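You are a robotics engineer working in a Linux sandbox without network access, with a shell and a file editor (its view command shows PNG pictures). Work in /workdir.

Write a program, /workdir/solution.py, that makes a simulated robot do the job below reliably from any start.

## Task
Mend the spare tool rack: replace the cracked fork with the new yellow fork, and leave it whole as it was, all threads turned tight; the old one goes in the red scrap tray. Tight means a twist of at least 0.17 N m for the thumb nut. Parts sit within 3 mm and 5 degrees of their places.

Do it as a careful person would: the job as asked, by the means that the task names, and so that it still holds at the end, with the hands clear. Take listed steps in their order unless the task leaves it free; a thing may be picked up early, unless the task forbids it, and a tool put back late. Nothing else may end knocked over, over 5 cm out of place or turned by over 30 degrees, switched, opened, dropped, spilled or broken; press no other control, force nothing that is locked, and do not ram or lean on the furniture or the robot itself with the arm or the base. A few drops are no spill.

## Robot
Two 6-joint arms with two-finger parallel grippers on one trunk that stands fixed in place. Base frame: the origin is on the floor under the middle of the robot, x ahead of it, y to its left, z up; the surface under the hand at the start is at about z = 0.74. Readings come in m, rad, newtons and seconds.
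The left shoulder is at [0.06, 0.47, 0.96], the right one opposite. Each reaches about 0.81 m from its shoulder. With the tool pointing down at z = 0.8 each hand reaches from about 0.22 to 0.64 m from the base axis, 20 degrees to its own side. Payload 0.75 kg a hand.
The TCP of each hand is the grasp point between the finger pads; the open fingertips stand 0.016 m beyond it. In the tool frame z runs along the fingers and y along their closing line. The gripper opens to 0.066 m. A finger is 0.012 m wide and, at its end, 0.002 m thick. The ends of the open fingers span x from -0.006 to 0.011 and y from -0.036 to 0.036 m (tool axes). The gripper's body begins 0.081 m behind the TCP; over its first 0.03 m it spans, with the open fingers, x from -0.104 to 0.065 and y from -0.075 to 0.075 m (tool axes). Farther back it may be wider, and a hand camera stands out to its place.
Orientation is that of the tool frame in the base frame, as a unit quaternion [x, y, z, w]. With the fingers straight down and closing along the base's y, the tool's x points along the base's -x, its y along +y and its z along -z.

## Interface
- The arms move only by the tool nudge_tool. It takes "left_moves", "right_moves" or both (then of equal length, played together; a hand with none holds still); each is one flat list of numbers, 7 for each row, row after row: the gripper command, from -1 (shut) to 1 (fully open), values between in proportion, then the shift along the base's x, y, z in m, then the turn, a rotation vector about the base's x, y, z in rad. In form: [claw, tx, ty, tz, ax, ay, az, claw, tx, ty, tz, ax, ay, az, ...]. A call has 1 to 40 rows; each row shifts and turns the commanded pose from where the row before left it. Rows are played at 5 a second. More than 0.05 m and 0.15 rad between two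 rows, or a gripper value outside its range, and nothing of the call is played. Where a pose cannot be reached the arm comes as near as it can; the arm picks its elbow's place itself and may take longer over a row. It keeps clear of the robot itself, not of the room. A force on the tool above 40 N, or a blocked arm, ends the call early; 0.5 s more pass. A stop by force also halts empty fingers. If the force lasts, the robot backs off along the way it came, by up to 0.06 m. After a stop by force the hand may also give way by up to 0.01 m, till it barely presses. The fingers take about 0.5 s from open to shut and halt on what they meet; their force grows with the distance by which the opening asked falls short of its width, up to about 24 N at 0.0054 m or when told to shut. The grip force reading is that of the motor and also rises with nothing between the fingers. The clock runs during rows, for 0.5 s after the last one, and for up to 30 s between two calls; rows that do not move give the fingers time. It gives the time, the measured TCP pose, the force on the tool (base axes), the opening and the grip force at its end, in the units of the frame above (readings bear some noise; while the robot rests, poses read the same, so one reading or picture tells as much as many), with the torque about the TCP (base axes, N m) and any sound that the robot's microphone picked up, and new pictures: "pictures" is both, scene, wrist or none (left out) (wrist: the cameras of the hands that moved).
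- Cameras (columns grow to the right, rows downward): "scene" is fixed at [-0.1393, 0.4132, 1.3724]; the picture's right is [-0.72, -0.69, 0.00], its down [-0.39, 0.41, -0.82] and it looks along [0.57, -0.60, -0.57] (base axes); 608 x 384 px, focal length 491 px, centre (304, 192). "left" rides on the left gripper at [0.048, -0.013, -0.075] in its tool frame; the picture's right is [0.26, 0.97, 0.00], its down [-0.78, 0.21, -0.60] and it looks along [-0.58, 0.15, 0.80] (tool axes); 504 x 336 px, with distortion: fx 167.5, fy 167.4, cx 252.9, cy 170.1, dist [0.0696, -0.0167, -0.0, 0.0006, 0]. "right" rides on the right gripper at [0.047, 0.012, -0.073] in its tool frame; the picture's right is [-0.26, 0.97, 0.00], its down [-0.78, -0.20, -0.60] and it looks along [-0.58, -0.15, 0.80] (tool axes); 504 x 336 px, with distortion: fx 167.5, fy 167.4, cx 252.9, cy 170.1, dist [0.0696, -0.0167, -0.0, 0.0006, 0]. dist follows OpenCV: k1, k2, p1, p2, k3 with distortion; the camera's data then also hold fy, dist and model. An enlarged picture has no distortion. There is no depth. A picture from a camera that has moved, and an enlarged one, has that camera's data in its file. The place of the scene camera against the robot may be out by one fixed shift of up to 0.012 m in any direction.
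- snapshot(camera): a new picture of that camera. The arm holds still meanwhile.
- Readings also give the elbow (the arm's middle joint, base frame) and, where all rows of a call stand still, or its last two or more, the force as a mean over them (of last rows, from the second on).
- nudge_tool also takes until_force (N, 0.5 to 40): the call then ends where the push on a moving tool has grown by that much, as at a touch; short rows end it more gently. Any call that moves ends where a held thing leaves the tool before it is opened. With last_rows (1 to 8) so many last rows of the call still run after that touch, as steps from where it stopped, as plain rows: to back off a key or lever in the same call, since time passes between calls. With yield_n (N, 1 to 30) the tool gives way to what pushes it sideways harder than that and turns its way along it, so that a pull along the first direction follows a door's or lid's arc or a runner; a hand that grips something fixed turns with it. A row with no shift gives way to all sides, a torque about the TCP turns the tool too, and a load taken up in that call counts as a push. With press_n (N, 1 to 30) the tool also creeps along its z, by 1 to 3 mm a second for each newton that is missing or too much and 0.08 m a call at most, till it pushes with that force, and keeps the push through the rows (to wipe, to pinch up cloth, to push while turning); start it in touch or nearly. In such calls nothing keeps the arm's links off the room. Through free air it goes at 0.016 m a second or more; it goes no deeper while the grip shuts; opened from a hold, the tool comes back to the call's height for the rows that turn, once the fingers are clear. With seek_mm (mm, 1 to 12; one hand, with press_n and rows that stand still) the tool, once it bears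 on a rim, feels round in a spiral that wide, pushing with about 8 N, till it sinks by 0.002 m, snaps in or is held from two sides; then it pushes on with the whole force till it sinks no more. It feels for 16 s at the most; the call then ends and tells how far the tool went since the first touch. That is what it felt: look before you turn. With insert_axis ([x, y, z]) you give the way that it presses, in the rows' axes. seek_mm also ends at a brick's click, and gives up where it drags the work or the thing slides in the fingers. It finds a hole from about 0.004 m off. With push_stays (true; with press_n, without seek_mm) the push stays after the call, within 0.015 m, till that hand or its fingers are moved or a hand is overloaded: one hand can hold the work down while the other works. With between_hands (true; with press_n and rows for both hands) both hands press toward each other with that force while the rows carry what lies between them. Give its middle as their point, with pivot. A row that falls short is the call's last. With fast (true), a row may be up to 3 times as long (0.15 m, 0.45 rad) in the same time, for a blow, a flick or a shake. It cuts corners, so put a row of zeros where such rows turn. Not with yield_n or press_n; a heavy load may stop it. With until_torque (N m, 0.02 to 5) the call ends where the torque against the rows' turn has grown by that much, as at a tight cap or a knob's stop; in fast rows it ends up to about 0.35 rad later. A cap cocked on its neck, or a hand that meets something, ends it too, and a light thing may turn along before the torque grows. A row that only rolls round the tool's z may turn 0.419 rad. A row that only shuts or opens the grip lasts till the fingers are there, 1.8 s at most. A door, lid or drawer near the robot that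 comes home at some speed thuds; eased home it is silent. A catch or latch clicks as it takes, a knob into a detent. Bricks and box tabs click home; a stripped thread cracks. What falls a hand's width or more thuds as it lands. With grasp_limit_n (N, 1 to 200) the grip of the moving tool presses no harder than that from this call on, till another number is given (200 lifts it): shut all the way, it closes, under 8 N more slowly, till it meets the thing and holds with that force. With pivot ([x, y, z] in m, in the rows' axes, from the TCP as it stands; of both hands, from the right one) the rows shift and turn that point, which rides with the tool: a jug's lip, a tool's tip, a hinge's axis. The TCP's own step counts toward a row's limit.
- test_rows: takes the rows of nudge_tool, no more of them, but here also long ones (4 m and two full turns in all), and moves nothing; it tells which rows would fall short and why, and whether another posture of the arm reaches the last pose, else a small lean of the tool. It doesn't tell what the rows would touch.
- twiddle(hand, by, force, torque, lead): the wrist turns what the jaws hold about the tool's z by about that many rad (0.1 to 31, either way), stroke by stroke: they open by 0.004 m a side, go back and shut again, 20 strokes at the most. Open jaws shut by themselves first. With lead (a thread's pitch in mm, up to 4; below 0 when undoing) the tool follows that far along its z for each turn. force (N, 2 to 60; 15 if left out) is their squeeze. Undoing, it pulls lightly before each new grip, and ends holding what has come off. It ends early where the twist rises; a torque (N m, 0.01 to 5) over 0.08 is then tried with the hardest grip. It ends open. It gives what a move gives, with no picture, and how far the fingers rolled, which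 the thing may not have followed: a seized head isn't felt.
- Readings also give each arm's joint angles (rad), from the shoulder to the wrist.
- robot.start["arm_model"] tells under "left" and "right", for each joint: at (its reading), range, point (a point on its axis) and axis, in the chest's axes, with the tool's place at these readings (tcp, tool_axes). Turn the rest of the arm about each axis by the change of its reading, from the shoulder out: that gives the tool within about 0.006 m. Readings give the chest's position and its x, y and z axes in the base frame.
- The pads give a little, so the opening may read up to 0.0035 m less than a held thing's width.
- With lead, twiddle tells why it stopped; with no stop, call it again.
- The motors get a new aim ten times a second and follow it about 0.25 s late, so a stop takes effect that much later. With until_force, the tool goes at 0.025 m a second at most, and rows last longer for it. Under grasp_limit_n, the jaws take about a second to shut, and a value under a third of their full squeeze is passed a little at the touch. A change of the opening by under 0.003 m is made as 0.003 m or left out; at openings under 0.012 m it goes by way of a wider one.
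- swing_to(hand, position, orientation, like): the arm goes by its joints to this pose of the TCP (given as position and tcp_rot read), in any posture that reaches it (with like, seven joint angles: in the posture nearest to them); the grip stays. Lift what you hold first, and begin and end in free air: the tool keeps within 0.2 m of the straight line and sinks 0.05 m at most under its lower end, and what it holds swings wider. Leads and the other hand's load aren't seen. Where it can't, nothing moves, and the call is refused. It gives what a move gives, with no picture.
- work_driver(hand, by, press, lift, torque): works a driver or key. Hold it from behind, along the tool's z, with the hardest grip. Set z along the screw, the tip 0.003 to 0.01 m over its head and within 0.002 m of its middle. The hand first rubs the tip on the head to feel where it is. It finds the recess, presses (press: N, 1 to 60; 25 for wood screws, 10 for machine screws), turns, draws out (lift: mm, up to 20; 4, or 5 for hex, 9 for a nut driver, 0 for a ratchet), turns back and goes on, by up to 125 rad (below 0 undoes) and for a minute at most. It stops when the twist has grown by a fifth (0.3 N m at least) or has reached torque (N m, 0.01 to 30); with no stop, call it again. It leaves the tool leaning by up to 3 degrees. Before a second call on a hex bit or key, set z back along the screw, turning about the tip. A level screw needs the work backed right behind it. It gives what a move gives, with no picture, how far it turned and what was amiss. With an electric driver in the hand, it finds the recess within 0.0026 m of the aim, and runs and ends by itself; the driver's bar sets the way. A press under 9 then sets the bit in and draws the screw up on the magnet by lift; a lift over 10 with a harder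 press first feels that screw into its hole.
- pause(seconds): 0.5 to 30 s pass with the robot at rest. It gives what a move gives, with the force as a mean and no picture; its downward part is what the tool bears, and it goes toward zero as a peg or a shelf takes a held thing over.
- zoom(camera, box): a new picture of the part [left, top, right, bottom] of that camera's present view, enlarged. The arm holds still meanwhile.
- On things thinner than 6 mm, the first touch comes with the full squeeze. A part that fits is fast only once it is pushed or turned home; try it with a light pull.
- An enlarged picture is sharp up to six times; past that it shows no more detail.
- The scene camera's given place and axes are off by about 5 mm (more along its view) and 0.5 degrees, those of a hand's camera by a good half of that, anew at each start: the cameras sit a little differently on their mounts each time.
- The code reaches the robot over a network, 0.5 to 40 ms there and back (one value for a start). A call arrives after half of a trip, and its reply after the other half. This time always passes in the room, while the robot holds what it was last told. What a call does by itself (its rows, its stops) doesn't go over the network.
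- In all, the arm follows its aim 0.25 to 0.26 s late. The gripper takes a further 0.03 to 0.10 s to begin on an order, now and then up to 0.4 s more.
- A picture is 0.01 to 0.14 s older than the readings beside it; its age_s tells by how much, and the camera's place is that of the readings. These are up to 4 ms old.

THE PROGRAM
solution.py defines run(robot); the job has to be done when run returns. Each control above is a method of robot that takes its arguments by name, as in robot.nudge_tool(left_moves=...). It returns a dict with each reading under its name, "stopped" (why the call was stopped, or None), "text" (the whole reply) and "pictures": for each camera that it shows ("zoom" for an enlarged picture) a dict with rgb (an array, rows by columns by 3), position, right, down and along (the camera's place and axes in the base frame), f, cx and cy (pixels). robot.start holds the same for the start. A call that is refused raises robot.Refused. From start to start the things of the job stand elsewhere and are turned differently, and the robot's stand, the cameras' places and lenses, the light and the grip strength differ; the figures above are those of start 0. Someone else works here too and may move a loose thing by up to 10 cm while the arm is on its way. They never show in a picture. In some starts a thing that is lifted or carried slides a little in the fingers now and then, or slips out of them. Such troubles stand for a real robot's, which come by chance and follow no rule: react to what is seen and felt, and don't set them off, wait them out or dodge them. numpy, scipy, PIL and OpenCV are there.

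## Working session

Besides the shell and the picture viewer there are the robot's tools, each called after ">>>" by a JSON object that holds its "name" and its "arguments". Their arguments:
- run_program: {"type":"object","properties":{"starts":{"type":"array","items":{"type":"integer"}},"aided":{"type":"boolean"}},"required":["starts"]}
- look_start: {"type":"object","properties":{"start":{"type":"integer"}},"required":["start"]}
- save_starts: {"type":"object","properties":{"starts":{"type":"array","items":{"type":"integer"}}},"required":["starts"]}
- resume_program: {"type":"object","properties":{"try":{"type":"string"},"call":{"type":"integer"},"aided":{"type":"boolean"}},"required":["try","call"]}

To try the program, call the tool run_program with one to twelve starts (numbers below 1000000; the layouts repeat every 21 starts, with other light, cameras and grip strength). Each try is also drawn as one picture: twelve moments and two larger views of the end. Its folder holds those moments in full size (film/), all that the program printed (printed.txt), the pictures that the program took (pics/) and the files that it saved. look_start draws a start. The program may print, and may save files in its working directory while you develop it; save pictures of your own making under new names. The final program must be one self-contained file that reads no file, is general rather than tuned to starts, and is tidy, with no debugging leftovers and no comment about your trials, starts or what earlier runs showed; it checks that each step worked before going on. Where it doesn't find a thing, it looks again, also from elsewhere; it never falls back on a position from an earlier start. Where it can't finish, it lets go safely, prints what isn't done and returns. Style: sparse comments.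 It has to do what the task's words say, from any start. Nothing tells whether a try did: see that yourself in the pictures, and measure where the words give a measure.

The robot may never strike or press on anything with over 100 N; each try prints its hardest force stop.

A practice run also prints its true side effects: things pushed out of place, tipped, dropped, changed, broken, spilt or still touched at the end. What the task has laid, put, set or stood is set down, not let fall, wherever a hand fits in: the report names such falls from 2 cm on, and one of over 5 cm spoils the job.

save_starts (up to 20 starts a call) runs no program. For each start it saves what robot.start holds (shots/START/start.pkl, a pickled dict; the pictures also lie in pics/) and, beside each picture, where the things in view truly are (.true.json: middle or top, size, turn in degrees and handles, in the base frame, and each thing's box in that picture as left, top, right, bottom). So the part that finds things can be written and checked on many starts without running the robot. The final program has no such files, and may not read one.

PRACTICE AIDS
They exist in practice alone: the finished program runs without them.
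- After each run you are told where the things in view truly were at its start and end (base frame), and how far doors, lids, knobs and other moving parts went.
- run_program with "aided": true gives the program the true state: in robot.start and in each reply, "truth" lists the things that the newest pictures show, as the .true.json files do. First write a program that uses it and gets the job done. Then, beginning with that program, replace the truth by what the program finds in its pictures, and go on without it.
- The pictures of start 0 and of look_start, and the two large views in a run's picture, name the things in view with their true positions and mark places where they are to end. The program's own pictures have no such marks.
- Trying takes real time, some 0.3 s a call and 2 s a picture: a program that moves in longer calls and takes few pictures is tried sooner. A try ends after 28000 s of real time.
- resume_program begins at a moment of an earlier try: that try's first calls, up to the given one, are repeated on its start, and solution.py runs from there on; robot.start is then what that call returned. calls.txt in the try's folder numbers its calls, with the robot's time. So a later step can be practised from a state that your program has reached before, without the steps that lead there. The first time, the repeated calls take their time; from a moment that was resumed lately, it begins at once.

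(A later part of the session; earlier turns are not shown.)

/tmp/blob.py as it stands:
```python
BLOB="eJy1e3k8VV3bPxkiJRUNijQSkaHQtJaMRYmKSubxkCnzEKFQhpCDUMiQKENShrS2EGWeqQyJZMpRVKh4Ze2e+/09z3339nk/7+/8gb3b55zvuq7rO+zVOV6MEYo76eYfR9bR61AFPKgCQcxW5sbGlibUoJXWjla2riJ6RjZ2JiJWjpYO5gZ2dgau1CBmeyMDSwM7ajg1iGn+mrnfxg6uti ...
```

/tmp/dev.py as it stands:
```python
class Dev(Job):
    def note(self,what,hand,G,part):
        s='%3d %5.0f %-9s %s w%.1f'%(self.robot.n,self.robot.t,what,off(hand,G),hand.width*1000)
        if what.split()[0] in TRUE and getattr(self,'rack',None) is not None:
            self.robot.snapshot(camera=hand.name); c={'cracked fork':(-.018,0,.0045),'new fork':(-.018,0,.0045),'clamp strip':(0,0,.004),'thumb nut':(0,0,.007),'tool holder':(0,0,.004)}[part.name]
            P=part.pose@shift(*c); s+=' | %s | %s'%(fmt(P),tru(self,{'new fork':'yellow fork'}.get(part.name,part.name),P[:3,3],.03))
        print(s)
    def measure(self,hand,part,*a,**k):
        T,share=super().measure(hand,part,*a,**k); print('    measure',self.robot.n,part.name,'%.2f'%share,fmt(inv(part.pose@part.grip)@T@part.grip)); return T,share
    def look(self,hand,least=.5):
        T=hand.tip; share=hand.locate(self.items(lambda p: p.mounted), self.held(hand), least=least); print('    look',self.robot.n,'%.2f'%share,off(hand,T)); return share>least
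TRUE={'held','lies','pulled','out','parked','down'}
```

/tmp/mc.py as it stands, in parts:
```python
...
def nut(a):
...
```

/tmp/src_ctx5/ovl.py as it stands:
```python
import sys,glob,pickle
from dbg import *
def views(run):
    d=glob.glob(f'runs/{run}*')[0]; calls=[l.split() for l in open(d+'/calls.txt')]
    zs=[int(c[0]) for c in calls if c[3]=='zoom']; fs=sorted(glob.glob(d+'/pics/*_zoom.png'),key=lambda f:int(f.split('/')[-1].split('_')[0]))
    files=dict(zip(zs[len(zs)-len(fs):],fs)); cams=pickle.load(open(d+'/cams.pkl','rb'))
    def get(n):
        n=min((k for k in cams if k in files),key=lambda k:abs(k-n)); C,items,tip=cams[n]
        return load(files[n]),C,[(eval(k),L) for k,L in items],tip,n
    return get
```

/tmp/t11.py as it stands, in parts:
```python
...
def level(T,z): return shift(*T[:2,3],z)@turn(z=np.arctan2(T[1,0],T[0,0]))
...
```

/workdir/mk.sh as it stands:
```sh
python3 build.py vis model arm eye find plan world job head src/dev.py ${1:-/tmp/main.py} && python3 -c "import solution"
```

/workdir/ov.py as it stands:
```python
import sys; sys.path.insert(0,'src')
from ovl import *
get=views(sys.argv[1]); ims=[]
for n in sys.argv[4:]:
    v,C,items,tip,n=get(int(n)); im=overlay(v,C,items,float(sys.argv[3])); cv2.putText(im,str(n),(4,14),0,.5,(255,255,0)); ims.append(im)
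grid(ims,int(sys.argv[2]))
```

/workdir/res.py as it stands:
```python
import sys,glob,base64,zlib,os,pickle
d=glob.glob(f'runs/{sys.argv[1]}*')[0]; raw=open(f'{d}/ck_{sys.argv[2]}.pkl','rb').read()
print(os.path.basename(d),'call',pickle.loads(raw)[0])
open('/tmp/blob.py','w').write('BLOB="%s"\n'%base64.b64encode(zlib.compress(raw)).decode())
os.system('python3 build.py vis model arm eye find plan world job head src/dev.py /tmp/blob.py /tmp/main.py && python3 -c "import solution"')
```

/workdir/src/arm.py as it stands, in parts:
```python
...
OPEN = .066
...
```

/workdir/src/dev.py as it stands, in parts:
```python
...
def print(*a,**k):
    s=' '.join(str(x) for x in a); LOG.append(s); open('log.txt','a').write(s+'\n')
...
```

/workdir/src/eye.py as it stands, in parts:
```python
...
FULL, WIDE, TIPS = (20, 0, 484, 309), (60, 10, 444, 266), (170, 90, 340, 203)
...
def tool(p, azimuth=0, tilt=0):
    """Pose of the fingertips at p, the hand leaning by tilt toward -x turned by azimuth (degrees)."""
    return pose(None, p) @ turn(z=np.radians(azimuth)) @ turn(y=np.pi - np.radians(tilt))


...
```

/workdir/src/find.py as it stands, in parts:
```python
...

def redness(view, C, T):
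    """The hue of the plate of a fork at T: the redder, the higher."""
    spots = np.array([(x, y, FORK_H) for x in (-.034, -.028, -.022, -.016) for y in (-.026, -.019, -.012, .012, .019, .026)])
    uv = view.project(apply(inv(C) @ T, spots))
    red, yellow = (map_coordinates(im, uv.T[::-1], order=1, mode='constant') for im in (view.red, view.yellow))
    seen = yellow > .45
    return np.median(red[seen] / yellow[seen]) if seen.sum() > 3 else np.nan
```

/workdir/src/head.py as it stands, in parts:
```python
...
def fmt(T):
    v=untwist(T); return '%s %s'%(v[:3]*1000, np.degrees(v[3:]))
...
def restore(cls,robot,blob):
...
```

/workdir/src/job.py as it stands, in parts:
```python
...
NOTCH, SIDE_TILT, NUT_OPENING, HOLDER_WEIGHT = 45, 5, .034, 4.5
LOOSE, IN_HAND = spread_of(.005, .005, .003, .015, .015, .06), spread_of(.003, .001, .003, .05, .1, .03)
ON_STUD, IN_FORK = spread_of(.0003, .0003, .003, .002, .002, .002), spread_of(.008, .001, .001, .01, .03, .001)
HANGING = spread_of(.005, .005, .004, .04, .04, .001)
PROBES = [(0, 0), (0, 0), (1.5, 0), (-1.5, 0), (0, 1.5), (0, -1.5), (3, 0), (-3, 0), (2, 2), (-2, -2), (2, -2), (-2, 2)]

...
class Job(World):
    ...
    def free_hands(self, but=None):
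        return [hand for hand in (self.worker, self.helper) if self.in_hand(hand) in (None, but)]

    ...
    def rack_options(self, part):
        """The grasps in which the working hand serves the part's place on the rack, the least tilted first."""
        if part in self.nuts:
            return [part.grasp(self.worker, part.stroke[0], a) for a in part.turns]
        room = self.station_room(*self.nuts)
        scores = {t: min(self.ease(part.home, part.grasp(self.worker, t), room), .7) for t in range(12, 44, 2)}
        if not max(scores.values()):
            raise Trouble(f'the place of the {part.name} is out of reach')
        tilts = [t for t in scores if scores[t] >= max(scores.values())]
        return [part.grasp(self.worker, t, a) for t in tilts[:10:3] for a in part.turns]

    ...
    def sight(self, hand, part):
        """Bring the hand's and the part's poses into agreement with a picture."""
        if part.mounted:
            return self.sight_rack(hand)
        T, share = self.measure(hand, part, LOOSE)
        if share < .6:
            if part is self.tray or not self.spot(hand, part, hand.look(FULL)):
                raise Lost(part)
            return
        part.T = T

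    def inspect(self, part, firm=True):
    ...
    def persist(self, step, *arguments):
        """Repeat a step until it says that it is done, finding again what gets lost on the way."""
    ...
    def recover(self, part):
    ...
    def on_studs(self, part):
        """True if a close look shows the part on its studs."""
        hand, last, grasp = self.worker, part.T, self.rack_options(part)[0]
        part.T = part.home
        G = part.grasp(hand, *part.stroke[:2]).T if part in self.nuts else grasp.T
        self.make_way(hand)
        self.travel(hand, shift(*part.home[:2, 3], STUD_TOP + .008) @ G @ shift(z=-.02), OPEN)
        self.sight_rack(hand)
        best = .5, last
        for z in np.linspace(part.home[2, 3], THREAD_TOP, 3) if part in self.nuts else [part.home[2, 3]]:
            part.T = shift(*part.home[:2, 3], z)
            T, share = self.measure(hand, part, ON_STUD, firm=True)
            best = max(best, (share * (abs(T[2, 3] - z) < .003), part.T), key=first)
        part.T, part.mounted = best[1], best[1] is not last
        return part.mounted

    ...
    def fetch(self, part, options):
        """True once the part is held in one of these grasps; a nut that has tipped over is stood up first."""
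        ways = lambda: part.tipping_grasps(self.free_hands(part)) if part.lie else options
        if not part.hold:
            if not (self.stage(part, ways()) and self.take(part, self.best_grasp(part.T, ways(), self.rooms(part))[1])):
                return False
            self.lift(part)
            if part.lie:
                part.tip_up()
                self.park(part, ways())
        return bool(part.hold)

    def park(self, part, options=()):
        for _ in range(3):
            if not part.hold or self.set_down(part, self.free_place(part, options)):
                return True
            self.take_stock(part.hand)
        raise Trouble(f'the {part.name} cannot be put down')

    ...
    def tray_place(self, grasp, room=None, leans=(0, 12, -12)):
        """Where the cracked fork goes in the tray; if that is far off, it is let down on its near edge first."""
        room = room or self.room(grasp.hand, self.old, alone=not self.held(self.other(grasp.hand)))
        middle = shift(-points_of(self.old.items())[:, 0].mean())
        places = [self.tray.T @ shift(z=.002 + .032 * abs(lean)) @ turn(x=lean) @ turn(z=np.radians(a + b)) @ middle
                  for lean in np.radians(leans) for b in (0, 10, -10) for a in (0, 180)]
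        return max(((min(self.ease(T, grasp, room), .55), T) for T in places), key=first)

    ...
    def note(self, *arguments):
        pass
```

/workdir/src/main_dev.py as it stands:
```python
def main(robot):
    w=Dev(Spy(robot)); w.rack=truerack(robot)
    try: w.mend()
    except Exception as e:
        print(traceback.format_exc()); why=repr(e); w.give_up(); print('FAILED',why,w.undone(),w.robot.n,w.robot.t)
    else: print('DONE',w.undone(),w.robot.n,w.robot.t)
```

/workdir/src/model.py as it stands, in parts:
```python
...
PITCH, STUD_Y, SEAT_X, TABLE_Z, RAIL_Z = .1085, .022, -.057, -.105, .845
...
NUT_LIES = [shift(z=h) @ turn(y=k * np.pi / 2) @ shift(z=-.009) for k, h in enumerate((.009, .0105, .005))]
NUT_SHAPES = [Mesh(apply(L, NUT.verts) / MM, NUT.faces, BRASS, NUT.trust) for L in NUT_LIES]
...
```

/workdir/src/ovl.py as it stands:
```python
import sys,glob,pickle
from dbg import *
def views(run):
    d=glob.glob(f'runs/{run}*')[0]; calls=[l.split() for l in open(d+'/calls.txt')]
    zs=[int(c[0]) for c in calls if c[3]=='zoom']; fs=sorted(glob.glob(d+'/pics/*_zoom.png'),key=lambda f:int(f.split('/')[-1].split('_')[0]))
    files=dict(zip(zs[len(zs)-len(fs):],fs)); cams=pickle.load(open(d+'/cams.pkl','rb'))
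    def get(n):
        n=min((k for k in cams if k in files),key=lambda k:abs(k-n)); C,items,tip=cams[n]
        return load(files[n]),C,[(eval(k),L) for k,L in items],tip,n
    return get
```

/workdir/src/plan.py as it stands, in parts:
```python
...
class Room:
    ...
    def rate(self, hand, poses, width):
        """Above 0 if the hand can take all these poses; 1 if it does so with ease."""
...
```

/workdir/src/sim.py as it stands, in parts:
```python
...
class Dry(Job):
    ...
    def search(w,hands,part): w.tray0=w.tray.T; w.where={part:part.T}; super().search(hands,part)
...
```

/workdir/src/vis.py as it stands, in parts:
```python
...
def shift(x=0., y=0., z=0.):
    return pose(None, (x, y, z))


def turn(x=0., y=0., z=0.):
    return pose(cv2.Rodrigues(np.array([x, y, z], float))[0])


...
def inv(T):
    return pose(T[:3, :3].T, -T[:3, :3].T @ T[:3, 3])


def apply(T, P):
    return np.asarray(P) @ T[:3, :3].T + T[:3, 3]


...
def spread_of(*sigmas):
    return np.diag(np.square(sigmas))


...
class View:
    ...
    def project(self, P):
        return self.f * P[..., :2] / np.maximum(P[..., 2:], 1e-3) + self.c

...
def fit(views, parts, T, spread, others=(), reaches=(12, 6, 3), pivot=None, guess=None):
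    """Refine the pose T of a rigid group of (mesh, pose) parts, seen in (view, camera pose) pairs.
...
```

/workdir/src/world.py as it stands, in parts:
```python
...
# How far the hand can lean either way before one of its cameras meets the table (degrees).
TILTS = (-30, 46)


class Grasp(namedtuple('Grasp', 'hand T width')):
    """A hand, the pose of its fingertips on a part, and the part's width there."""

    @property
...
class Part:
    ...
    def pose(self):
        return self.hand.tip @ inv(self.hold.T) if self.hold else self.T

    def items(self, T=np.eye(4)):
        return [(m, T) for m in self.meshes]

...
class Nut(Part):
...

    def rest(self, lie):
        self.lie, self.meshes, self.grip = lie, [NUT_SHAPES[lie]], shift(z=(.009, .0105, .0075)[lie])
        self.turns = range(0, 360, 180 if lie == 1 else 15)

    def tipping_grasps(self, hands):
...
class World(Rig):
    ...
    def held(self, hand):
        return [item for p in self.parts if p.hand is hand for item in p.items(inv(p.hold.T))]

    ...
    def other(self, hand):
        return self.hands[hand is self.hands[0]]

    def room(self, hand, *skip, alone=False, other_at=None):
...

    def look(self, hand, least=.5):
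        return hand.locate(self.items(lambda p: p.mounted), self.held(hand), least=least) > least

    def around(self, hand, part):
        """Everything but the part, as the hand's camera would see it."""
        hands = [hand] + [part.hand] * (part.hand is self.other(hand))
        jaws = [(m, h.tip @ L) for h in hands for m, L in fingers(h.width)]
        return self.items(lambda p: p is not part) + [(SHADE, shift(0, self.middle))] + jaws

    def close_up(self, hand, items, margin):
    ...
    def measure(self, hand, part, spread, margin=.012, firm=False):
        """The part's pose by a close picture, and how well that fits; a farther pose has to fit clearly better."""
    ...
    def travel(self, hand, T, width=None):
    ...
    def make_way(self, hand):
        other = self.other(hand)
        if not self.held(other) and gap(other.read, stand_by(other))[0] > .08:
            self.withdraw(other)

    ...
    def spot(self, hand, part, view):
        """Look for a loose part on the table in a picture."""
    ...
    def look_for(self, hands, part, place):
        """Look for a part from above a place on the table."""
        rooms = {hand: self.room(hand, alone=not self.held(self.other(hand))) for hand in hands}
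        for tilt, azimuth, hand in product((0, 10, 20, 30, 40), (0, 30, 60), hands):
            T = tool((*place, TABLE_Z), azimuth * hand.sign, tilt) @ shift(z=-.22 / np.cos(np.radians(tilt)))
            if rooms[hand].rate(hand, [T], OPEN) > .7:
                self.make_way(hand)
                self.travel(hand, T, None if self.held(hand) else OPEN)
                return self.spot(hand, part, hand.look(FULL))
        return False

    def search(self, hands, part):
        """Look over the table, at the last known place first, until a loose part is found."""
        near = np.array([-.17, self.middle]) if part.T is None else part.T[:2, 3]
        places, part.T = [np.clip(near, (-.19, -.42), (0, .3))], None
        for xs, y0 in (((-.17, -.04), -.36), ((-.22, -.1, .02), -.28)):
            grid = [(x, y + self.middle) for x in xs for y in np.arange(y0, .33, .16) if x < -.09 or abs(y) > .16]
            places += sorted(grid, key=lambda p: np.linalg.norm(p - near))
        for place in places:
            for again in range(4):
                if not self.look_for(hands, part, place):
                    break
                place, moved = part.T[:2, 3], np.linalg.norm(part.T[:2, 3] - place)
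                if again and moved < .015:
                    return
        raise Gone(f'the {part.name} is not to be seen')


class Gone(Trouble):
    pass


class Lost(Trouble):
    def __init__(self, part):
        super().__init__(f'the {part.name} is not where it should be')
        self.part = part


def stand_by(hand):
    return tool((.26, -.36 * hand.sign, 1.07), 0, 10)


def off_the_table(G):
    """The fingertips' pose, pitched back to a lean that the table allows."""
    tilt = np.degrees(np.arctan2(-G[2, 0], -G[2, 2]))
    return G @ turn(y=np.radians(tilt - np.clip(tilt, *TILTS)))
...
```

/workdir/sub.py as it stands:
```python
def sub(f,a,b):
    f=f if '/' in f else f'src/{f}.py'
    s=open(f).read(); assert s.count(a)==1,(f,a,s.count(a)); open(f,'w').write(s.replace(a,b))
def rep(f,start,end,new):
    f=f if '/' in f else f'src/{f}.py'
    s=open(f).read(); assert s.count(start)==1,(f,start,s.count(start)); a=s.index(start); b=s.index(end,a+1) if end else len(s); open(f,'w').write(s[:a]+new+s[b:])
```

```bash
cd /workdir && cat > /tmp/e2.py <<'EOF'
from sub import *
sub('find','''def redness(view, C, T):''','''def bore_contrast(view, T):
    """How dark the bore shows in the nearer end of a nut at T in the camera's frame."""
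    a, end = np.linspace(0, 2 * np.pi, 16, endpoint=False), .014 * (T[:3, 2] @ T[:3, 3] < 0)
    rings = np.array([np.c_[r * np.cos(a), r * np.sin(a), np.full(16, end)] for r in (.001, .002, .004, .005)])
    light = map_coordinates(view.bright, view.project(apply(T, rings)).T[::-1], order=1, mode='nearest').mean(0)
    return light[2:].mean() - light[:2].mean()


def match_nut(view, C, T, lie, others):
    """How well a nut that lies in this way near T explains a close picture, and its pose."""
    fits = [fit([(view, C)], [(NUT_SHAPES[lie], shift())], shift(*step) @ T, spread_of(.005, .005, .003, .01, .01, .2),
                others, (12, 8, 4, 3), shift(z=.009)) for step in ((0, 0), (.003, 0), (-.003, 0), (0, .003), (0, -.003))]
    G, share, _ = max(fits, key=lambda found: found[1])
    return share + .3 * bore_contrast(view, inv(C) @ G @ NUT_LIES[lie]), G


def redness(view, C, T):''')
sub('world','''        places, part.T = [np.clip(near, (-.19, -.42), (0, .3))], None
''','''        places, part.T = [np.clip(near, (-.19, -.42), (0, .3))], None
        part.rest(0)
''')
sub('world','''                if again and moved < .015:
                    return
        raise Gone(f'the {part.name} is not to be seen')
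''','''                if again and moved < .015:
                    return self.examine(hands, part)
        raise Gone(f'the {part.name} is not to be seen')

    def examine(self, hands, part):
        """Tell from close pictures whether a nut stands, lies on its side or lies on its head."""
        guesses, seen = [(0, 0), (2, 0)] + [(1, a) for a in np.radians(np.arange(0, 360, 20))], {}
        for tilt, azimuth, hand in product((35, 20, 5), (0, 45, -45, 90, -90), hands * (part in self.nuts)):
            T = tool(part.T[:3, 3], azimuth * hand.sign, tilt) @ shift(z=-.055)
            if len(seen) < 3 and azimuth * hand.sign not in seen and self.open_room(hand).rate(hand, [T], OPEN) > .3:
                self.make_way(hand)
                self.travel(hand, T, None if self.held(hand) else OPEN)
                view, C = self.close_up(hand, part.items(part.T), .012), hand.tip @ hand.mount
                match = lambda T, lie, yaw: match_nut(view, C, shift(*T[:2, 3], TABLE_Z) @ turn(z=yaw), lie, self.around(hand, part))
                part.T = level(self.measure(hand, part, LOOSE)[0], TABLE_Z)
                seen[azimuth * hand.sign] = [match(part.T, *guess) for guess in guesses]
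                self.note(f'true lies {np.round([s for s, _ in seen[azimuth * hand.sign]], 2).tolist()}', hand, hand.tip, part)
        if seen:
            best = np.argmax([sum(found[k][0] for found in seen.values()) for k in range(len(guesses))])
            part.T = level(max((found[best] for found in seen.values()), key=first)[1], TABLE_Z)
            part.rest(guesses[best][0])
''')
sub('world','''        rooms = {hand: self.room(hand, alone=not self.held(self.other(hand))) for hand in hands}
''','''        rooms = {hand: self.open_room(hand) for hand in hands}
''')
sub('world','''    def look(self, hand, least=.5):''','''    def open_room(self, hand, *skip):
        """The room once the other hand has made way, if it can."""
        return self.room(hand, *skip, alone=not self.held(self.other(hand)))

    def look(self, hand, least=.5):''')
sub('job','''room or self.room(grasp.hand, self.old, alone=not self.held(self.other(grasp.hand)))''','''room or self.open_room(grasp.hand, self.old)''')
sub('world','''    def items(self, T=np.eye(4)):''','''    def rest(self, lie):
        self.lie = lie

    def items(self, T=np.eye(4)):''')
sub('job','''LOOSE, IN_HAND = spread_of(.005, .005, .003, .015, .015, .06), spread_of(.003, .001, .003, .05, .1, .03)
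ON_STUD, IN_FORK = spread_of(.0003, .0003, .003, .002, .002, .002), spread_of(.008, .001, .001, .01, .03, .001)
HANGING = spread_of(.005, .005, .004, .04, .04, .001)
''','')
sub('world','''TILTS = (-30, 46)
''','''TILTS = (-30, 46)
# How far a part may be from where it is thought to be.
LOOSE, IN_HAND = spread_of(.005, .005, .003, .015, .015, .06), spread_of(.003, .001, .003, .05, .1, .03)
ON_STUD, IN_FORK = spread_of(.0003, .0003, .003, .002, .002, .002), spread_of(.008, .001, .001, .01, .03, .001)
HANGING = spread_of(.005, .005, .004, .04, .04, .001)
''')
sub('job','''        if share < .6:
            if part is self.tray or not self.spot(hand, part, hand.look(FULL)):
                raise Lost(part)
            return
        part.T = T
''','''        if share > (.75 if part in self.nuts else .6):
            part.T = T
        elif part in (self.tray, *self.nuts) or not self.spot(hand, part, hand.look(FULL)):
            raise Lost(part)
''')
sub('job','''                self.park(part, ways())
        return bool(part.hold)''','''                self.park(part, ways())
                self.examine(self.free_hands(), part)
        return bool(part.hold)''')
sub('job','''        hand, last, grasp = self.worker, part.T, self.rack_options(part)[0]
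        part.T = part.home
''','''        part.rest(0)
        hand, last, grasp = self.worker, part.T, self.rack_options(part)[0]
        part.T = part.home
''')
EOF
PYTHONPATH=. python3 /tmp/e2.py && ls runs/042*/ck_* && cat > /tmp/main.py <<'EOF'
def main(robot):
    w=restore(Dev,robot,BLOB); h=w.worker; nut=w.nuts[0]
    nut.T=shift(.03,.04)@nut.T; nut.rest(0)
    w.recover(nut); print('LIE',nut.lie,fmt(nut.T))
    w.persist(w.fetch,nut,w.rack_options(nut)); w.park(nut)
    w.note('true',h,h.tip,nut)
    print('DONE')
EOF
python3 res.py 042 497_fetch_thumb
```

```text
runs/042_start111/ck_293_tip_down_thumb.pkl
runs/042_start111/ck_351_tip_down_thumb.pkl
runs/042_start111/ck_497_fetch_thumb.pkl
042_start111 call 497
```

>>> {"name": "resume_program", "arguments": {"try": "042_start111", "call": 497, "aided": true}}

```text
start 111: the program ran to its end; ended at 1725 s after 294 calls; force stops 0; side effects: spare holder is still touched; picture: runs/043_start111/film.png
truly, at the start (base frame, m): yellow fork middle [0.447, 0.011, 0.849], turned 90.0 degrees; clamp strip middle [0.465, 0.011, 0.858], turned -90.0 degrees; spare tool holder middle [0.408, 0.011, 0.849], turned -90.0 degrees; yellow fork middle [0.317, 0.129, 0.744], turned -26.0 degrees; clamp strip middle [0.465, -0.097, 0.858], turned -90.0 degrees; spare tool holder middle [0.408, -0.097, 0.849], turned -90.0 degrees; yellow fork middle [0.447, -0.206, 0.849], turned 90.0 degrees; clamp strip middle [0.465, -0.206, 0.858], turned -90.0 degrees; spare tool holder middle [0.408, -0.206, 0.849], turned -90.0 degrees; thumb nut middle [0.465, 0.034, 0.869], turned -90.0 degrees; thumb nut middle [0.465, -0.01, 0.869], turned -90.0 degrees; thumb nut middle [0.465, -0.075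, 0.869], turned -90.0 degrees; thumb nut middle [0.465, -0.119, 0.869], turned -90.0 degrees; thumb nut middle [0.465, -0.183, 0.869], turned -90.0 degrees; thumb nut middle [0.465, -0.227, 0.869], turned -90.0 degrees; cracked fork middle [0.447, -0.097, 0.849], turned 90.0 degrees
truly, at the end (base frame, m): yellow fork middle [0.447, 0.011, 0.849], turned 90.0 degrees; clamp strip middle [0.465, 0.011, 0.858], turned -90.0 degrees; spare tool holder middle [0.408, 0.011, 0.849], turned -90.0 degrees; yellow fork middle [0.279, -0.133, 0.744], turned -11.0 degrees; clamp strip middle [0.465, -0.097, 0.858], turned -90.0 degrees; spare tool holder middle [0.302, 0.183, 0.876], turned -93.0 degrees; yellow fork middle [0.447, -0.205, 0.849], turned 90.0 degrees; clamp strip middle [0.465, -0.205, 0.858], turned -90.0 degrees; spare tool holder middle [0.408, -0.205, 0.849], turned -90.0 degrees; thumb nut middle [0.465, 0.034, 0.869], turned -90.0 degrees; thumb nut middle [0.465, -0.01, 0.869], turned -90.0 degrees; thumb nut middle [0.283, -0.019, 0.747], turned -175.0 degrees; thumb nut middle [0.285, -0.258, 0.747], turned 76.0 degrees; thumb nut middle [0.465, -0.183, 0.869], turned -90.0 degrees; thumb nut middle [0.465, -0.227, 0.869], turned -90.0 degrees; cracked fork middle [0.447, -0.097, 0.849], turned 90.0 degrees
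DONE | cpu 139
```

```bash
cd /workdir && grep -v "look \|down " runs/043*/log.txt | awk '{$1=$1};1' | sed 's/\[0. 0. 0.\] \[0. 0. 0.\]//' | cut -c1-290 | grep -v "^measure\| lift\| held\| set "
```

```text
502 1172 spot 0.70 1.00  w66.0
spot 502 thumb nut [-121.7 -177.3 -105. ] [ 0. 0. -0.]
505 1175 spot 0.88 1.00  w66.0
spot 505 thumb nut [-123.8 -176.2 -105. ] [ 0. 0. -0.]
509 1182 true lies [0.63, 1.28, 0.52, 0.36, 0.47, 0.57, 0.44, 0.58, 0.57, 0.49, 0.47, 0.59, 0.38, 0.59, 0.47, 0.5, 0.58, 0.49, 0.46, 0.49]  w66.0 | [-126.9 -176.6 -98. ] [ 0. 0. -0.] | ['[-121. -179. -98.] yaw 155 tilt 180']
516 1204 true lies [0.65, 1.3, 0.49, 0.46, 0.46, 0.46, 0.51, 0.61, 0.49, 0.55, 0.54, 0.43, 0.48, 0.62, 0.47, 0.54, 0.52, 0.51, 0.49, 0.53]  w66.0 | [-126.2 -179.3 -98. ] [0. 0. 0.] | ['[-121. -179. -98.] yaw 155 tilt 180']
522 1223 true lies [0.69, 1.36, 0.49, 0.71, 0.6, 0.54, 0.61, 0.5, 0.4, 0.62, 0.38, 0.58, 0.51, 0.49, 0.5, 0.52, 0.46, 0.5, 0.51, 0.44]  w66.0 | [-124.6 -176. -98. ] [0. 0. 0.] | ['[-121. -179. -98.] yaw 155 tilt 180']
LIE 2 [-123.1 -177.6 -105. ] [0. 0. 3.2]
=== fetch_thumb call 523 t 1223
the thumb nut is not where it should be
538 1256 spot 0.87 1.00  w66.0
spot 538 thumb nut [-123.4 -176.6 -105. ] [0. 0. 0.]
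541 1258 spot 0.87 1.00  w66.0
spot 541 thumb nut [-123.6 -176.2 -105. ] [ 0. 0. -0.]
546 1266 true lies [0.62, 1.3, 0.46, 0.4, 0.51, 0.55, 0.43, 0.5, 0.6, 0.51, 0.44, 0.6, 0.42, 0.54, 0.52, 0.5, 0.6, 0.49, 0.46, 0.47]  w66.0 | [-126.9 -176.7 -98. ] [ 0. 0. -0.] | ['[-121. -179. -98.] yaw 155 tilt 180']
552 1287 true lies [0.68, 1.31, 0.52, 0.42, 0.45, 0.48, 0.54, 0.59, 0.52, 0.54, 0.57, 0.49, 0.48, 0.62, 0.45, 0.55, 0.54, 0.55, 0.49, 0.56]  w66.0 | [-126.2 -179.1 -98. ] [0. 0. 0.] | ['[-121. -179. -98.] yaw 155 tilt 180']
559 1307 true lies [0.68, 1.35, 0.5, 0.7, 0.45, 0.52, 0.64, 0.47, 0.62, 0.62, 0.49, 0.6, 0.53, 0.54, 0.65, 0.53, 0.57, 0.54, 0.52, 0.43]  w66.0 | [-124.4 -176.5 -98. ] [0. 0. 0.2] | ['[-121. -179. -98.] yaw 155 tilt 180']
605 1390 lies [ 1.2 -0.5 31.3] [-0. -0.2 -0.3] w34.3 | [-161.6 -116. -97.5] [-0. 0. 79.8] | ['[-160. -118. -95.] yaw 80 tilt 90']
611 1400 true lies [0.76, 0.76, 0.4, 0.72, 0.72, 0.9, 1.06, 0.8, 0.77, 0.78, 0.74, 0.5, 0.61, 0.67, 0.99, 1.1, 0.93, 0.69, 0.62, 0.56]  w66.0 | [-162.2 -113.9 -98. ] [ 0. 0. 79.6] | ['[-160. -118. -95.] yaw 80 tilt 90']
616 1417 true lies [0.43, 0.49, 0.46, 0.3, 0.46, 1.01, 1.01, 1.01, 0.4, 0.37, 0.4, 0.36, 0.33, 0.33, 0.5, 0.57, 0.63, 0.34, 0.39, 0.44]  w66.0 | [-162. -115. -98.] [ 0. 0. 79.6] | ['[-160. -118. -95.] yaw 80 tilt 90']
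621 1430 true lies [0.55, 0.58, 0.54, 0.71, 0.59, 1.04, 1.05, 1.02, 0.46, 0.49, 0.39, 0.44, 0.62, 0.58, 0.58, 0.66, 0.67, 0.39, 0.42, 0.51]  w66.0 | [-162.5 -114.9 -98. ] [ 0. 0. 79.6] | ['[-160. -118. -95.] yaw 80 tilt 90']
660 1494 lies [-0.3 -0.2 29.3] [-0. -0.1 0.1] w34.3 | [-206.6 -198.8 -98.1] [ 0. -0. 140.3] | ['[-202. -203. -95.] yaw 141 tilt 90']
699 1550 lies [-0.6 0.2 29.8] [-0.2 0.2 0.1] w34.3 | [-203.7 -199.8 -97.8] [ -0. -0. -39.9] | ['[-203. -200. -95.] yaw -40 tilt 90']
735 1608 lies [ 1.4 0.5 30.2] [-0.3 -0.3 -0.2] w34.3 | [-125.5 -178.9 -98.6] [ -0. 0. -39.9] | ['[-124. -179. -98.] yaw -62 tilt 0']
741 1615 true lies [1.05, 0.84, 0.65, 0.57, 0.67, 0.53, 0.3, 0.41, 0.66, 0.51, 0.54, 0.58, 0.48, 0.68, 0.5, 0.52, 0.52, 0.67, 0.64, 0.62]  w66.0 | [-125.5 -177.7 -98. ] [ 0. 0. -39.9] | ['[-124. -179. -98.] yaw -62 tilt 0']
747 1638 true lies [1.07, 0.74, 0.66, 0.58, 0.68, 0.56, 0.7, 0.61, 0.48, 0.37, 0.65, 0.65, 0.49, 0.59, 0.46, 0.68, 0.56, 0.43, 0.51, 0.61]  w66.0 | [-126.1 -177.5 -98. ] [ 0. 0. -39.9] | ['[-124. -179. -98.] yaw -62 tilt 0']
754 1660 true lies [1.14, 0.8, 0.61, 0.47, 0.48, 0.47, 0.69, 0.53, 0.56, 0.61, 0.45, 0.71, 0.48, 0.36, 0.66, 0.68, 0.58, 0.63, 0.66, 0.63]  w66.0 | [-126.3 -177.8 -98. ] [ 0. 0. -39.9] | ['[-124. -179. -98.] yaw -62 tilt 0']
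789 1725 lies [ 1.2 -1.5 29.7] [-0.2 0.1 0.1] w33.7 | [-184.1 79.3 -98.1] [ -0. -0. 160.3] | ['[-182. 78. -98.] yaw 95 tilt 0']
790 1725 true  w33.7 | [-184.1 79.3 -98.1] [ -0. -0. 160.3] | ['[-182. 78. -98.] yaw 95 tilt 0']
DONE
```

```bash
cd /workdir && sed -n '/=== fetch_thumb/,/^538/p' runs/043*/log.txt | cut -c1-150; python3 ov.py 043 3 1.0 529 532 536
```

```text
=== fetch_thumb call 523 t 1223
    measure 527 thumb nut 1.00 [ 0.5 -0.7 -0.8] [-0.   0.  -0.1]
    measure 530 thumb nut 1.00 [ 0.  -0.3  0.1] [-0.  0. -0.]
    measure 534 thumb nut 0.75 [ 0.1 -0.1  0.2] [-0. -0. -0.]
the thumb nut is not where it should be
538  1256 spot 0.87 1.00 [0. 0. 0.] [0. 0. 0.] w66.0
```

View /workdir/pics/a.png

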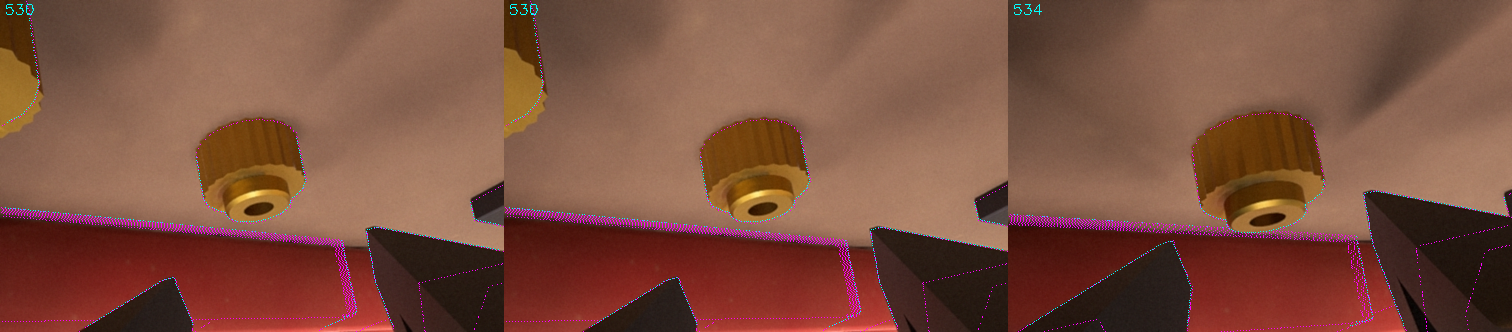

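```bash
cd /workdir && cat > /tmp/e3.py <<'EOF'
from sub import *
sub('job','if share > (.75 if part in self.nuts else .6):','if share > .6:')
sub('world','''                    return self.examine(hands, part)
''','''                    if part in self.nuts:
                        self.examine(hands, part)
                    return
''')
rep('world','    def examine(self, hands, part):','class Gone','''    def examine(self, hands, nut):
        """Tell from close pictures whether a nut stands, lies on its side or lies on its head."""
        guesses, seen = [(0, 0), (2, 0)] + [(1, a) for a in np.radians(np.arange(0, 360, 20))], {}
        for tilt, azimuth, hand in product((35, 20, 5), (0, 45, -45, 90, -90), hands):
            T = tool(nut.T[:3, 3], azimuth * hand.sign, tilt) @ shift(z=-.055)
            if len(seen) < 3 and azimuth * hand.sign not in seen and self.open_room(hand).rate(hand, [T], OPEN) > .3:
                self.make_way(hand)
                self.travel(hand, T, None if self.held(hand) else OPEN)
                place = shift(*self.measure(hand, nut, LOOSE)[0][:2, 3], TABLE_Z)
                view, others = self.close_up(hand, nut.items(place), .012), self.around(hand, nut)
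                seen[azimuth * hand.sign] = [match_nut(view, hand.tip @ hand.mount, place @ turn(z=yaw), lie, others)
                                             for lie, yaw in guesses]
        if seen:
            best = np.argmax([sum(found[k][0] for found in seen.values()) for k in range(len(guesses))])
            nut.T = level(max((found[best] for found in seen.values()), key=first)[1], TABLE_Z)
            nut.rest(guesses[best][0])
            self.note(f'true lie {nut.lie}', hand, hand.tip, nut)


''')
EOF
PYTHONPATH=. python3 /tmp/e3.py; cat src/sim.py src/mock.py /tmp/mc.py
```

```text
"""Kinematic dry run of the whole plan."""
from mock import *
import job, traceback
class Dry(Job):
    verbose=False
    def setup(w):
        w.worst=(1,None); w.moves=0; w.log=[]
        for h in w.hands:
            def follow(path,width=None,h=h,**k):
                h.q=path[-1].copy(); h.cmd=h.q.copy(); h.read=h.fk(h.q); w.moves+=1
                if width is not None: h.grip(width)
                return True
            def grip(width,h=h,**k):
                h.width=width if width>0 else w.expect; return h.width
            h.follow,h.grip,h.relax,h.swing=follow,grip,lambda:None,lambda q,h=h:h.follow([q])
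            h.look=lambda *a:None; h.width=OPEN
    def travel(w,hand,T,width=None):
        room=w.room(hand); ex=points_of(w.held(hand)); wd=max(hand.width,width or 0); path=room.route(hand,T,wd,ex)
        c=min(room.clearance(hand,q,wd,ex) for q in path)
        if c<w.worst[0]: w.worst=c,w.step
        hand.follow(path,width=width)
    def look(w,*a): return True
    def measure(w,hand,part,*a,**k): return part.pose,1.
    def spot(w,*a): return True
    def prepare(w): return True
    def take(w,part,grasp): w.expect=grasp.width; w.log.append(f'{grasp.hand.name[0]}:{part.name.split()[0]}'); return super().take(part,grasp)
    def lower(w,hand,G,depth):
        p=[p for p in w.parts if p.hand is hand][0]; z=w.floor
        hand.move(raised(hand.tip,z-p.pose[2,3])); return True
    def set_down(w,part,T): w.floor=T[2,3]; w.log.append('(%d,%d)'%tuple(T[:2,3]*1000)); return super().set_down(part,T)
    def put_on(w,part,seat,yaw=0.): w.floor=seat; return super().put_on(part,seat,yaw)
    def reach_nut(w,nut,plan): w.expect=.02; w.off=True; return super().reach_nut(nut,plan)
    def start_nut(w,nut): w.off=False; return super().start_nut(nut)
    def comes_off(w,nut): return True
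    def twist_nut(w,nut,plan): return .3,1
    def grip_holder(w,g): w.expect=g.width; return super().grip_holder(g)
    def hand_over(w,hand):
        r=super().hand_over(hand); w.log.append('meet(%d,%d) L%.2f q4 %.1f'%(*w.holder.pose[:2,3]*1000,w.lever(hand,w.holder.pose),hand.q[4])); return r
    def hold_aside(w):
        r=super().hold_aside(); w.log.append('aside(%d,%d) L%.2f'%(*w.holder.pose[:2,3]*1000,w.lever(w.helper,w.holder.pose))); return r
    def holder_yaw(w,hand): w.yaws=getattr(w,'yaws',0)+1; return 30 if w.yaws==1 else 0
    def look_for(w,hands,part,place):
        T=w.tray0 if part is w.tray else w.where[part]; r=super().look_for(hands,part,place); part.T=T; return r
    def search(w,hands,part): w.tray0=w.tray.T; w.where={part:part.T}; super().search(hands,part)
    def regroup(w): raise
    def drag(w,fork):
        ok=super().drag(fork); w.log.append(f'drag {ok}')
        if ok: fork.T=shift(np.copysign(.04,-.17-fork.T[0,3]))@fork.T
        return ok
    def persist(w,step,*a):
        w.step=step.__name__+' '+' '.join(getattr(x,'name','') for x in a[:1]); t=time.process_time(); super().persist(step,*a)
        if w.verbose: print(w.step,'%.1f'%(time.process_time()-t),w.log[-2:])
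def dry(s,change=None):
    w=make(s,Dry); w.setup(); t=time.process_time()
    if w.new.T is None: w.new.T=shift(-.15,.2,TABLE_Z)
    if change: change(w)
    try: w.mend(); res='ok'
    except Trouble as e: res=f'FAIL in {w.step}: {e}'+(traceback.format_exc() if Dry.verbose else '')
    print(s,w.worker.name,res,'cpu %.0f'%(time.process_time()-t),'worst %.1f %s'%(w.worst[0]*1000,w.worst[1]),' '.join(w.log),flush=True)
if __name__=='__main__':
    Dry.verbose=len(sys.argv)==2
    for s in sys.argv[1:]: dry(int(s))
import sys,json,pickle,time; sys.path.insert(0,'src')
from job import *
np.set_printoptions(precision=1,suppress=True,linewidth=170)
def truth(s):
    out=[]
    for c in ('scene','left','right'): out+=json.load(open(f'shots/{s}/pics/000_{c}.true.json'))['things']
    f=[t for t in out if t['name']=='cracked fork'][0]; P=lambda f:pose(None,f['centre'])@turn(z=np.radians(f['yaw']-90))@shift(.018,0,-.004)
    n=[t for t in out if t['name']=='yellow fork' and t['centre'][2]<.8]
    return P(f),(inv(P(f))@P(n[0]) if n else None)
class R:
    def __init__(s,st): s.start=pickle.load(open(f'shots/{st}/start.pkl','rb'))
def make(s,cls=Job):
    w=cls(R(s)); rack,new=truth(s)
    for h in w.hands: h.base=inv(rack); h.q=h.solve(tool((.26,-.36*h.sign,1.08),0,10)); h.cmd=h.q.copy(); h.read=h.fk(h.q)
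    w.new.T=None if new is None else level(new,TABLE_Z); w.tray.T=shift(-.097,-.283,TABLE_Z); w.assign_hands(); return w
def load_ck(run,name,start,cls=Job):
    import glob
    n,st=pickle.load(open(glob.glob(f'runs/{run}*')[0]+f'/ck_{name}.pkl','rb')); w=cls(R(start)); objs=[w]+w.hands+w.parts
    for o,d in zip(objs,st):
        for k,v in d.items():
            tag=v[0] if isinstance(v,tuple) and v and isinstance(v[0],str) else None
            setattr(o,k,objs[v[1]] if tag=='@' else Grasp(objs[v[1]],*v[2:]) if tag=='G' else v)
    for n in w.nuts: n.rest(n.lie)
    return w
def fmt(T):
    v=untwist(T); return '%s %s'%(v[:3]*1000, np.degrees(v[3:]))
import sys; sys.path.insert(0,'src')
from sim import *
from multiprocessing import Pool
def fork(a):
    s,k=a; w=make(s,Dry); w.setup(); rng=np.random.default_rng([s,k]); T0=w.new.T
    things=Room([i for i in w.items(lambda p:p is not w.new) if i[0] is not TABLE_TOP]+KEEP_OUT)
    while k:
        a=rng.uniform(0,7); r=rng.uniform(.03,.1); c=shift(-.018)
        T=shift(r*np.cos(a),r*np.sin(a))@T0@c@turn(z=rng.uniform(-.5,.5))@inv(c)
        P=apply(T,points_of(w.new.items())); m=(T@c)[:3,3]
        if not(things.distance(P).min()<.003 or m[0]<-.22 or m[1]>.33 or m[0]>.1): w.new.T=T; break
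    p=fmt(w.new.T); t=time.process_time()
    try: w.persist(w.stage,w.new,w.rack_options(w.new)); res='ok'
    except Trouble as e: res=f'FAIL {e}'
    return f'{s} {k} {res} {p} cpu {time.process_time()-t:.0f} worst {w.worst[0]*1000:.0f} '+' '.join(w.log[:12])
def nut(a):
    s,k=a; w=make(s,Dry); w.setup(); rng=np.random.default_rng([s,k])
    w.persist(w.stage,w.new,w.rack_options(w.new)); w.persist(w.pull_holder); w.persist(w.offer_holder); w.persist(w.hand_over,w.helper); w.persist(w.hold_aside)
    for part in (*w.nuts,w.strip,w.old): w.persist(w.dismount,part)
    w.persist(w.mount,w.new); w.persist(w.mount,w.strip); out=[]; n=w.nuts[0]; q=w.worker.q.copy()
    things=Room([i for i in w.items(lambda p:p is not n) if i[0] is not TABLE_TOP]+KEEP_OUT)
    for k in range(6):
        while True:
            T=shift(rng.uniform(-.23,-.05),rng.uniform(-.12,.12)-.05*w.worker.sign,TABLE_Z)@turn(z=rng.uniform(0,7))
            if things.distance(T[None,:3,3]).min()>.012: break
        n.T,n.hold=T,None; n.rest([0,1,1,1,2,2][k]); w.log=[]; w.worst=1,None; w.worker.q=q; t=time.process_time()
        try: w.persist(w.fetch,n,w.rack_options(n)); res='ok'
        except Trouble as e: res=f'FAIL {e}'
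        out.append(f'{s} lie {[0,1,1,1,2,2][k]} {res} {fmt(T)} cpu {time.process_time()-t:.0f} worst {w.worst[0]*1000:.0f} '+' '.join(w.log[:12]))
    return '\n'.join(out)
if __name__=='__main__':
    f=eval(sys.argv[1]); ks=eval(sys.argv[2]); ss=eval(sys.argv[3]) if len(sys.argv)>3 else range(21)
    with Pool(2) as p:
        for o in p.imap(f,[(s,k) for s in ss for k in ks]): print(o,flush=True)
```

```bash
cd /workdir && PYTHONPATH=. python3 - <<'EOF'
from sub import *
sub('sim',"""    def search(w,hands,part): w.tray0=w.tray.T; w.where={part:part.T}; super().search(hands,part)""","""    def search(w,hands,part): w.tray0=w.tray.T; w.where={part:part.T}; lie=part.lie; super().search(hands,part); part.rest(lie)
    def examine(w,hands,nut): pass""")
EOF
export OMP_NUM_THREADS=1; (python3 src/sim.py 0 1 2 3 4 5 6 7 8 9 10 > /tmp/s1.txt 2>&1 &) ; timeout 570 python3 src/sim.py 11 12 13 14 15 16 17 18 19 20 > /tmp/s2.txt 2>&1; sleep 5; cat /tmp/s1.txt /tmp/s2.txt | cut -c1-330
```

```text
0 right ok cpu 23 worst 15.5 tighten thumb nut l:new (-127,-20) meet(-169,0) L0.52 q4 0.9 aside(-169,279) L0.30 (-165,-140) (-205,-100) r:clamp (-205,-200) r:cracked (-59,-283) r:new r:clamp r:thumb r:thumb meet(-169,0) L0.53 q4 0.8
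1 left ok cpu 19 worst 16.1 tighten thumb nut meet(-169,-89) L0.54 q4 0.9 aside(-169,-399) L0.29 (-185,79) (-185,139) l:clamp (-165,19) l:cracked (-202,-80) l:new l:clamp l:thumb l:thumb meet(-169,-89) L0.51 q4 0.8 r:cracked (-59,-283)
2 left ok cpu 20 worst 11.4 mount new fork meet(-169,-89) L0.54 q4 0.9 aside(-169,-399) L0.29 (-185,79) (-185,139) l:clamp (-165,19) l:cracked (-202,-80) l:new l:clamp l:thumb l:thumb meet(-169,-89) L0.51 q4 0.8 r:cracked (-59,-283)
3 right ok cpu 11 worst 10.0 mount new fork meet(-169,0) L0.52 q4 0.9 aside(-169,279) L0.30 (-165,-140) (-165,-80) r:clamp (-165,0) r:cracked (-59,-283) r:new r:clamp r:thumb r:thumb meet(-169,0) L0.53 q4 0.8
4 right ok cpu 24 worst 15.5 tighten thumb nut l:new (-127,-20) meet(-169,0) L0.52 q4 0.9 aside(-169,279) L0.30 (-165,-140) (-205,-100) r:clamp (-205,-200) r:cracked (-59,-283) r:new r:clamp r:thumb r:thumb meet(-169,0) L0.53 q4 0.8
5 left ok cpu 27 worst 16.7 tighten thumb nut meet(-170,-119) L0.54 q4 0.9 aside(-169,-399) L0.33 (-185,79) (-165,139) l:clamp (-165,199) l:cracked (-87,279) l:new l:clamp l:thumb l:thumb meet(-170,-119) L0.56 q4 0.7 l:cracked (-183,7) r:cracked (-134,-283)
6 right ok cpu 25 worst 14.7 dismount thumb nut l:new (-127,59) meet(-169,89) L0.53 q4 0.9 aside(-170,280) L0.37 (-185,-80) (-185,-20) r:clamp (-165,-140) r:cracked (-59,-283) r:new r:clamp r:thumb r:thumb meet(-169,89) L0.52 q4 0.8
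7 right ok cpu 24 worst 6.1 mount new fork l:new (-193,24) meet(-199,0) L0.53 q4 0.9 aside(-169,279) L0.34 (-165,-100) (-165,-160) r:clamp (-145,79) r:cracked (-59,-283) r:new r:clamp r:thumb r:thumb meet(-200,0) L0.54 q4 0.7
8 right ok cpu 14 worst 16.1 dismount thumb nut meet(-169,89) L0.53 q4 0.9 aside(-170,280) L0.37 (-185,-140) (-185,19) r:clamp (-145,-180) r:cracked (-59,-283) r:new r:clamp r:thumb r:thumb meet(-169,89) L0.52 q4 0.8
9 right ok cpu 20 worst 16.7 mount new fork l:new (-129,-92) meet(-199,0) L0.53 q4 0.9 aside(-169,279) L0.34 (-165,0) (-165,-160) r:clamp (-185,59) r:cracked (-59,-283) r:new r:clamp r:thumb r:thumb meet(-200,0) L0.54 q4 0.7
10 left ok cpu 25 worst 15.2 discard  meet(-169,-89) L0.54 q4 0.9 aside(-169,-399) L0.29 (-185,79) (-185,139) l:clamp (-145,179) l:cracked (-202,-140) l:new l:clamp l:thumb l:thumb meet(-169,-89) L0.51 q4 0.8 r:cracked (-59,-283)
11 right ok cpu 23 worst 15.5 tighten thumb nut l:new (-193,24) meet(-169,0) L0.52 q4 0.9 aside(-169,279) L0.30 (-165,-140) (-205,-80) r:clamp (-205,-200) r:cracked (-59,-283) r:new r:clamp r:thumb r:thumb meet(-169,0) L0.53 q4 0.8
12 right ok cpu 23 worst 15.6 pull_holder  l:new (-127,-80) meet(-169,0) L0.52 q4 0.9 aside(-169,279) L0.30 (-165,-160) (-165,0) r:clamp (-165,79) r:cracked (-59,-283) r:new r:clamp r:thumb r:thumb meet(-169,0) L0.53 q4 0.8
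13 right ok cpu 19 worst 16.1 mount new fork l:new (-127,-60) meet(-199,0) L0.53 q4 0.9 aside(-169,279) L0.34 (-165,-140) (-165,19) r:clamp (-205,-200) r:cracked (-59,-283) r:new r:clamp r:thumb r:thumb meet(-200,0) L0.54 q4 0.7
14 left ok cpu 38 worst 9.1 stage new fork l:new (-163,-12) meet(-169,-89) L0.54 q4 0.9 aside(-169,-399) L0.29 (-185,99) (-165,159) l:clamp (-165,219) l:cracked (-202,-120) l:new l:clamp l:thumb l:thumb meet(-169,-89) L0.51 q4 0.8 r:cracked (-59,-283)
15 left ok cpu 28 worst 10.7 stage new fork l:new (-182,19) meet(-199,-30) L0.53 q4 0.9 aside(-170,-399) L0.27 (-185,99) (-165,159) l:clamp (-165,219) l:cracked (-202,-80) l:new l:clamp l:thumb l:thumb meet(-200,-30) L0.49 q4 0.8 r:cracked (-59,-283)
16 left ok cpu 47 worst 4.8 stage new fork l:new (-178,-76) meet(-199,-240) L0.56 q4 1.0 aside(-200,-339) L0.55 (-185,-140) (-165,-180) l:clamp (-205,-200) l:cracked (-59,-283) l:new l:clamp l:thumb l:thumb meet(-199,-240) L0.59 q4 0.7
17 right ok cpu 27 worst 15.0 mount new fork l:new (-136,-64) meet(-169,29) L0.54 q4 0.9 aside(-170,279) L0.33 (-165,-140) (-205,-100) r:clamp (-185,59) r:cracked (-59,-283) r:new r:clamp r:thumb r:thumb meet(-169,29) L0.51 q4 0.8
18 right ok cpu 23 worst 8.8 stage new fork r:new (-178,-116) meet(-199,0) L0.53 q4 0.9 aside(-169,279) L0.34 (-165,-180) (-145,19) r:clamp (-185,79) r:cracked (-59,-283) r:new r:clamp r:thumb r:thumb meet(-200,0) L0.54 q4 0.7
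19 left ok cpu 19 worst 15.1 tighten thumb nut meet(-199,-30) L0.53 q4 0.9 aside(-170,-399) L0.27 (-185,79) (-165,139) l:clamp (-165,19) l:cracked (-202,-80) l:new l:clamp l:thumb l:thumb meet(-200,-30) L0.49 q4 0.8 r:cracked (-59,-283)
20 left ok cpu 32 worst 15.9 mount new fork l:new (-127,79) meet(-199,-30) L0.53 q4 0.9 aside(-170,-399) L0.27 (-165,159) (-165,0) l:clamp (-145,199) l:cracked (-202,-80) l:new l:clamp l:thumb l:thumb meet(-200,-30) L0.49 q4 0.8 r:cracked (-59,-283)
```

```bash
cd /workdir && cp src/main_dev.py /tmp/main.py && sh mk.sh && cat logsum.py && (OMP_NUM_THREADS=1 nohup python3 /tmp/mc.py nut "range(1)" > /tmp/mcnut.txt 2>&1 &)
```

```text
import sys,glob,re
for d in sorted(glob.glob(f'runs/{sys.argv[1]}*')):
    try: L=open(d+'/log.txt').read().split('\n')
    except OSError: continue
    steps=[(m.group(1),int(m.group(2))) for l in L if (m:=re.match(r'=== (\w+) call (\d+)',l))]
    end=[l for l in L if l.startswith(('DONE','FAILED'))]
    n=int(end[0].split()[-2]) if end else 0
    short=lambda s:''.join(w[:3] for w in s.split('_'))
    print(d[5:],' '.join(f'{short(a)}:{(steps[i+1][1] if i+1<len(steps) else n)-b}' for i,(a,b) in enumerate(steps)),end[0][:70] if end else '')
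    call=0
    for l in L:
        m=re.match(r' *(\d+) +\d+ ',l)
        if m: call=m.group(1)
        elif l and not re.match(r'( |===|DONE|FAILED|Traceback|During|<run)',l) or 'SOUND' in l: print('     ',call,re.sub(r' \(the readings.*|; the commanded.*|stopped in | \(\w+ hand\)','',l)[:100])
```

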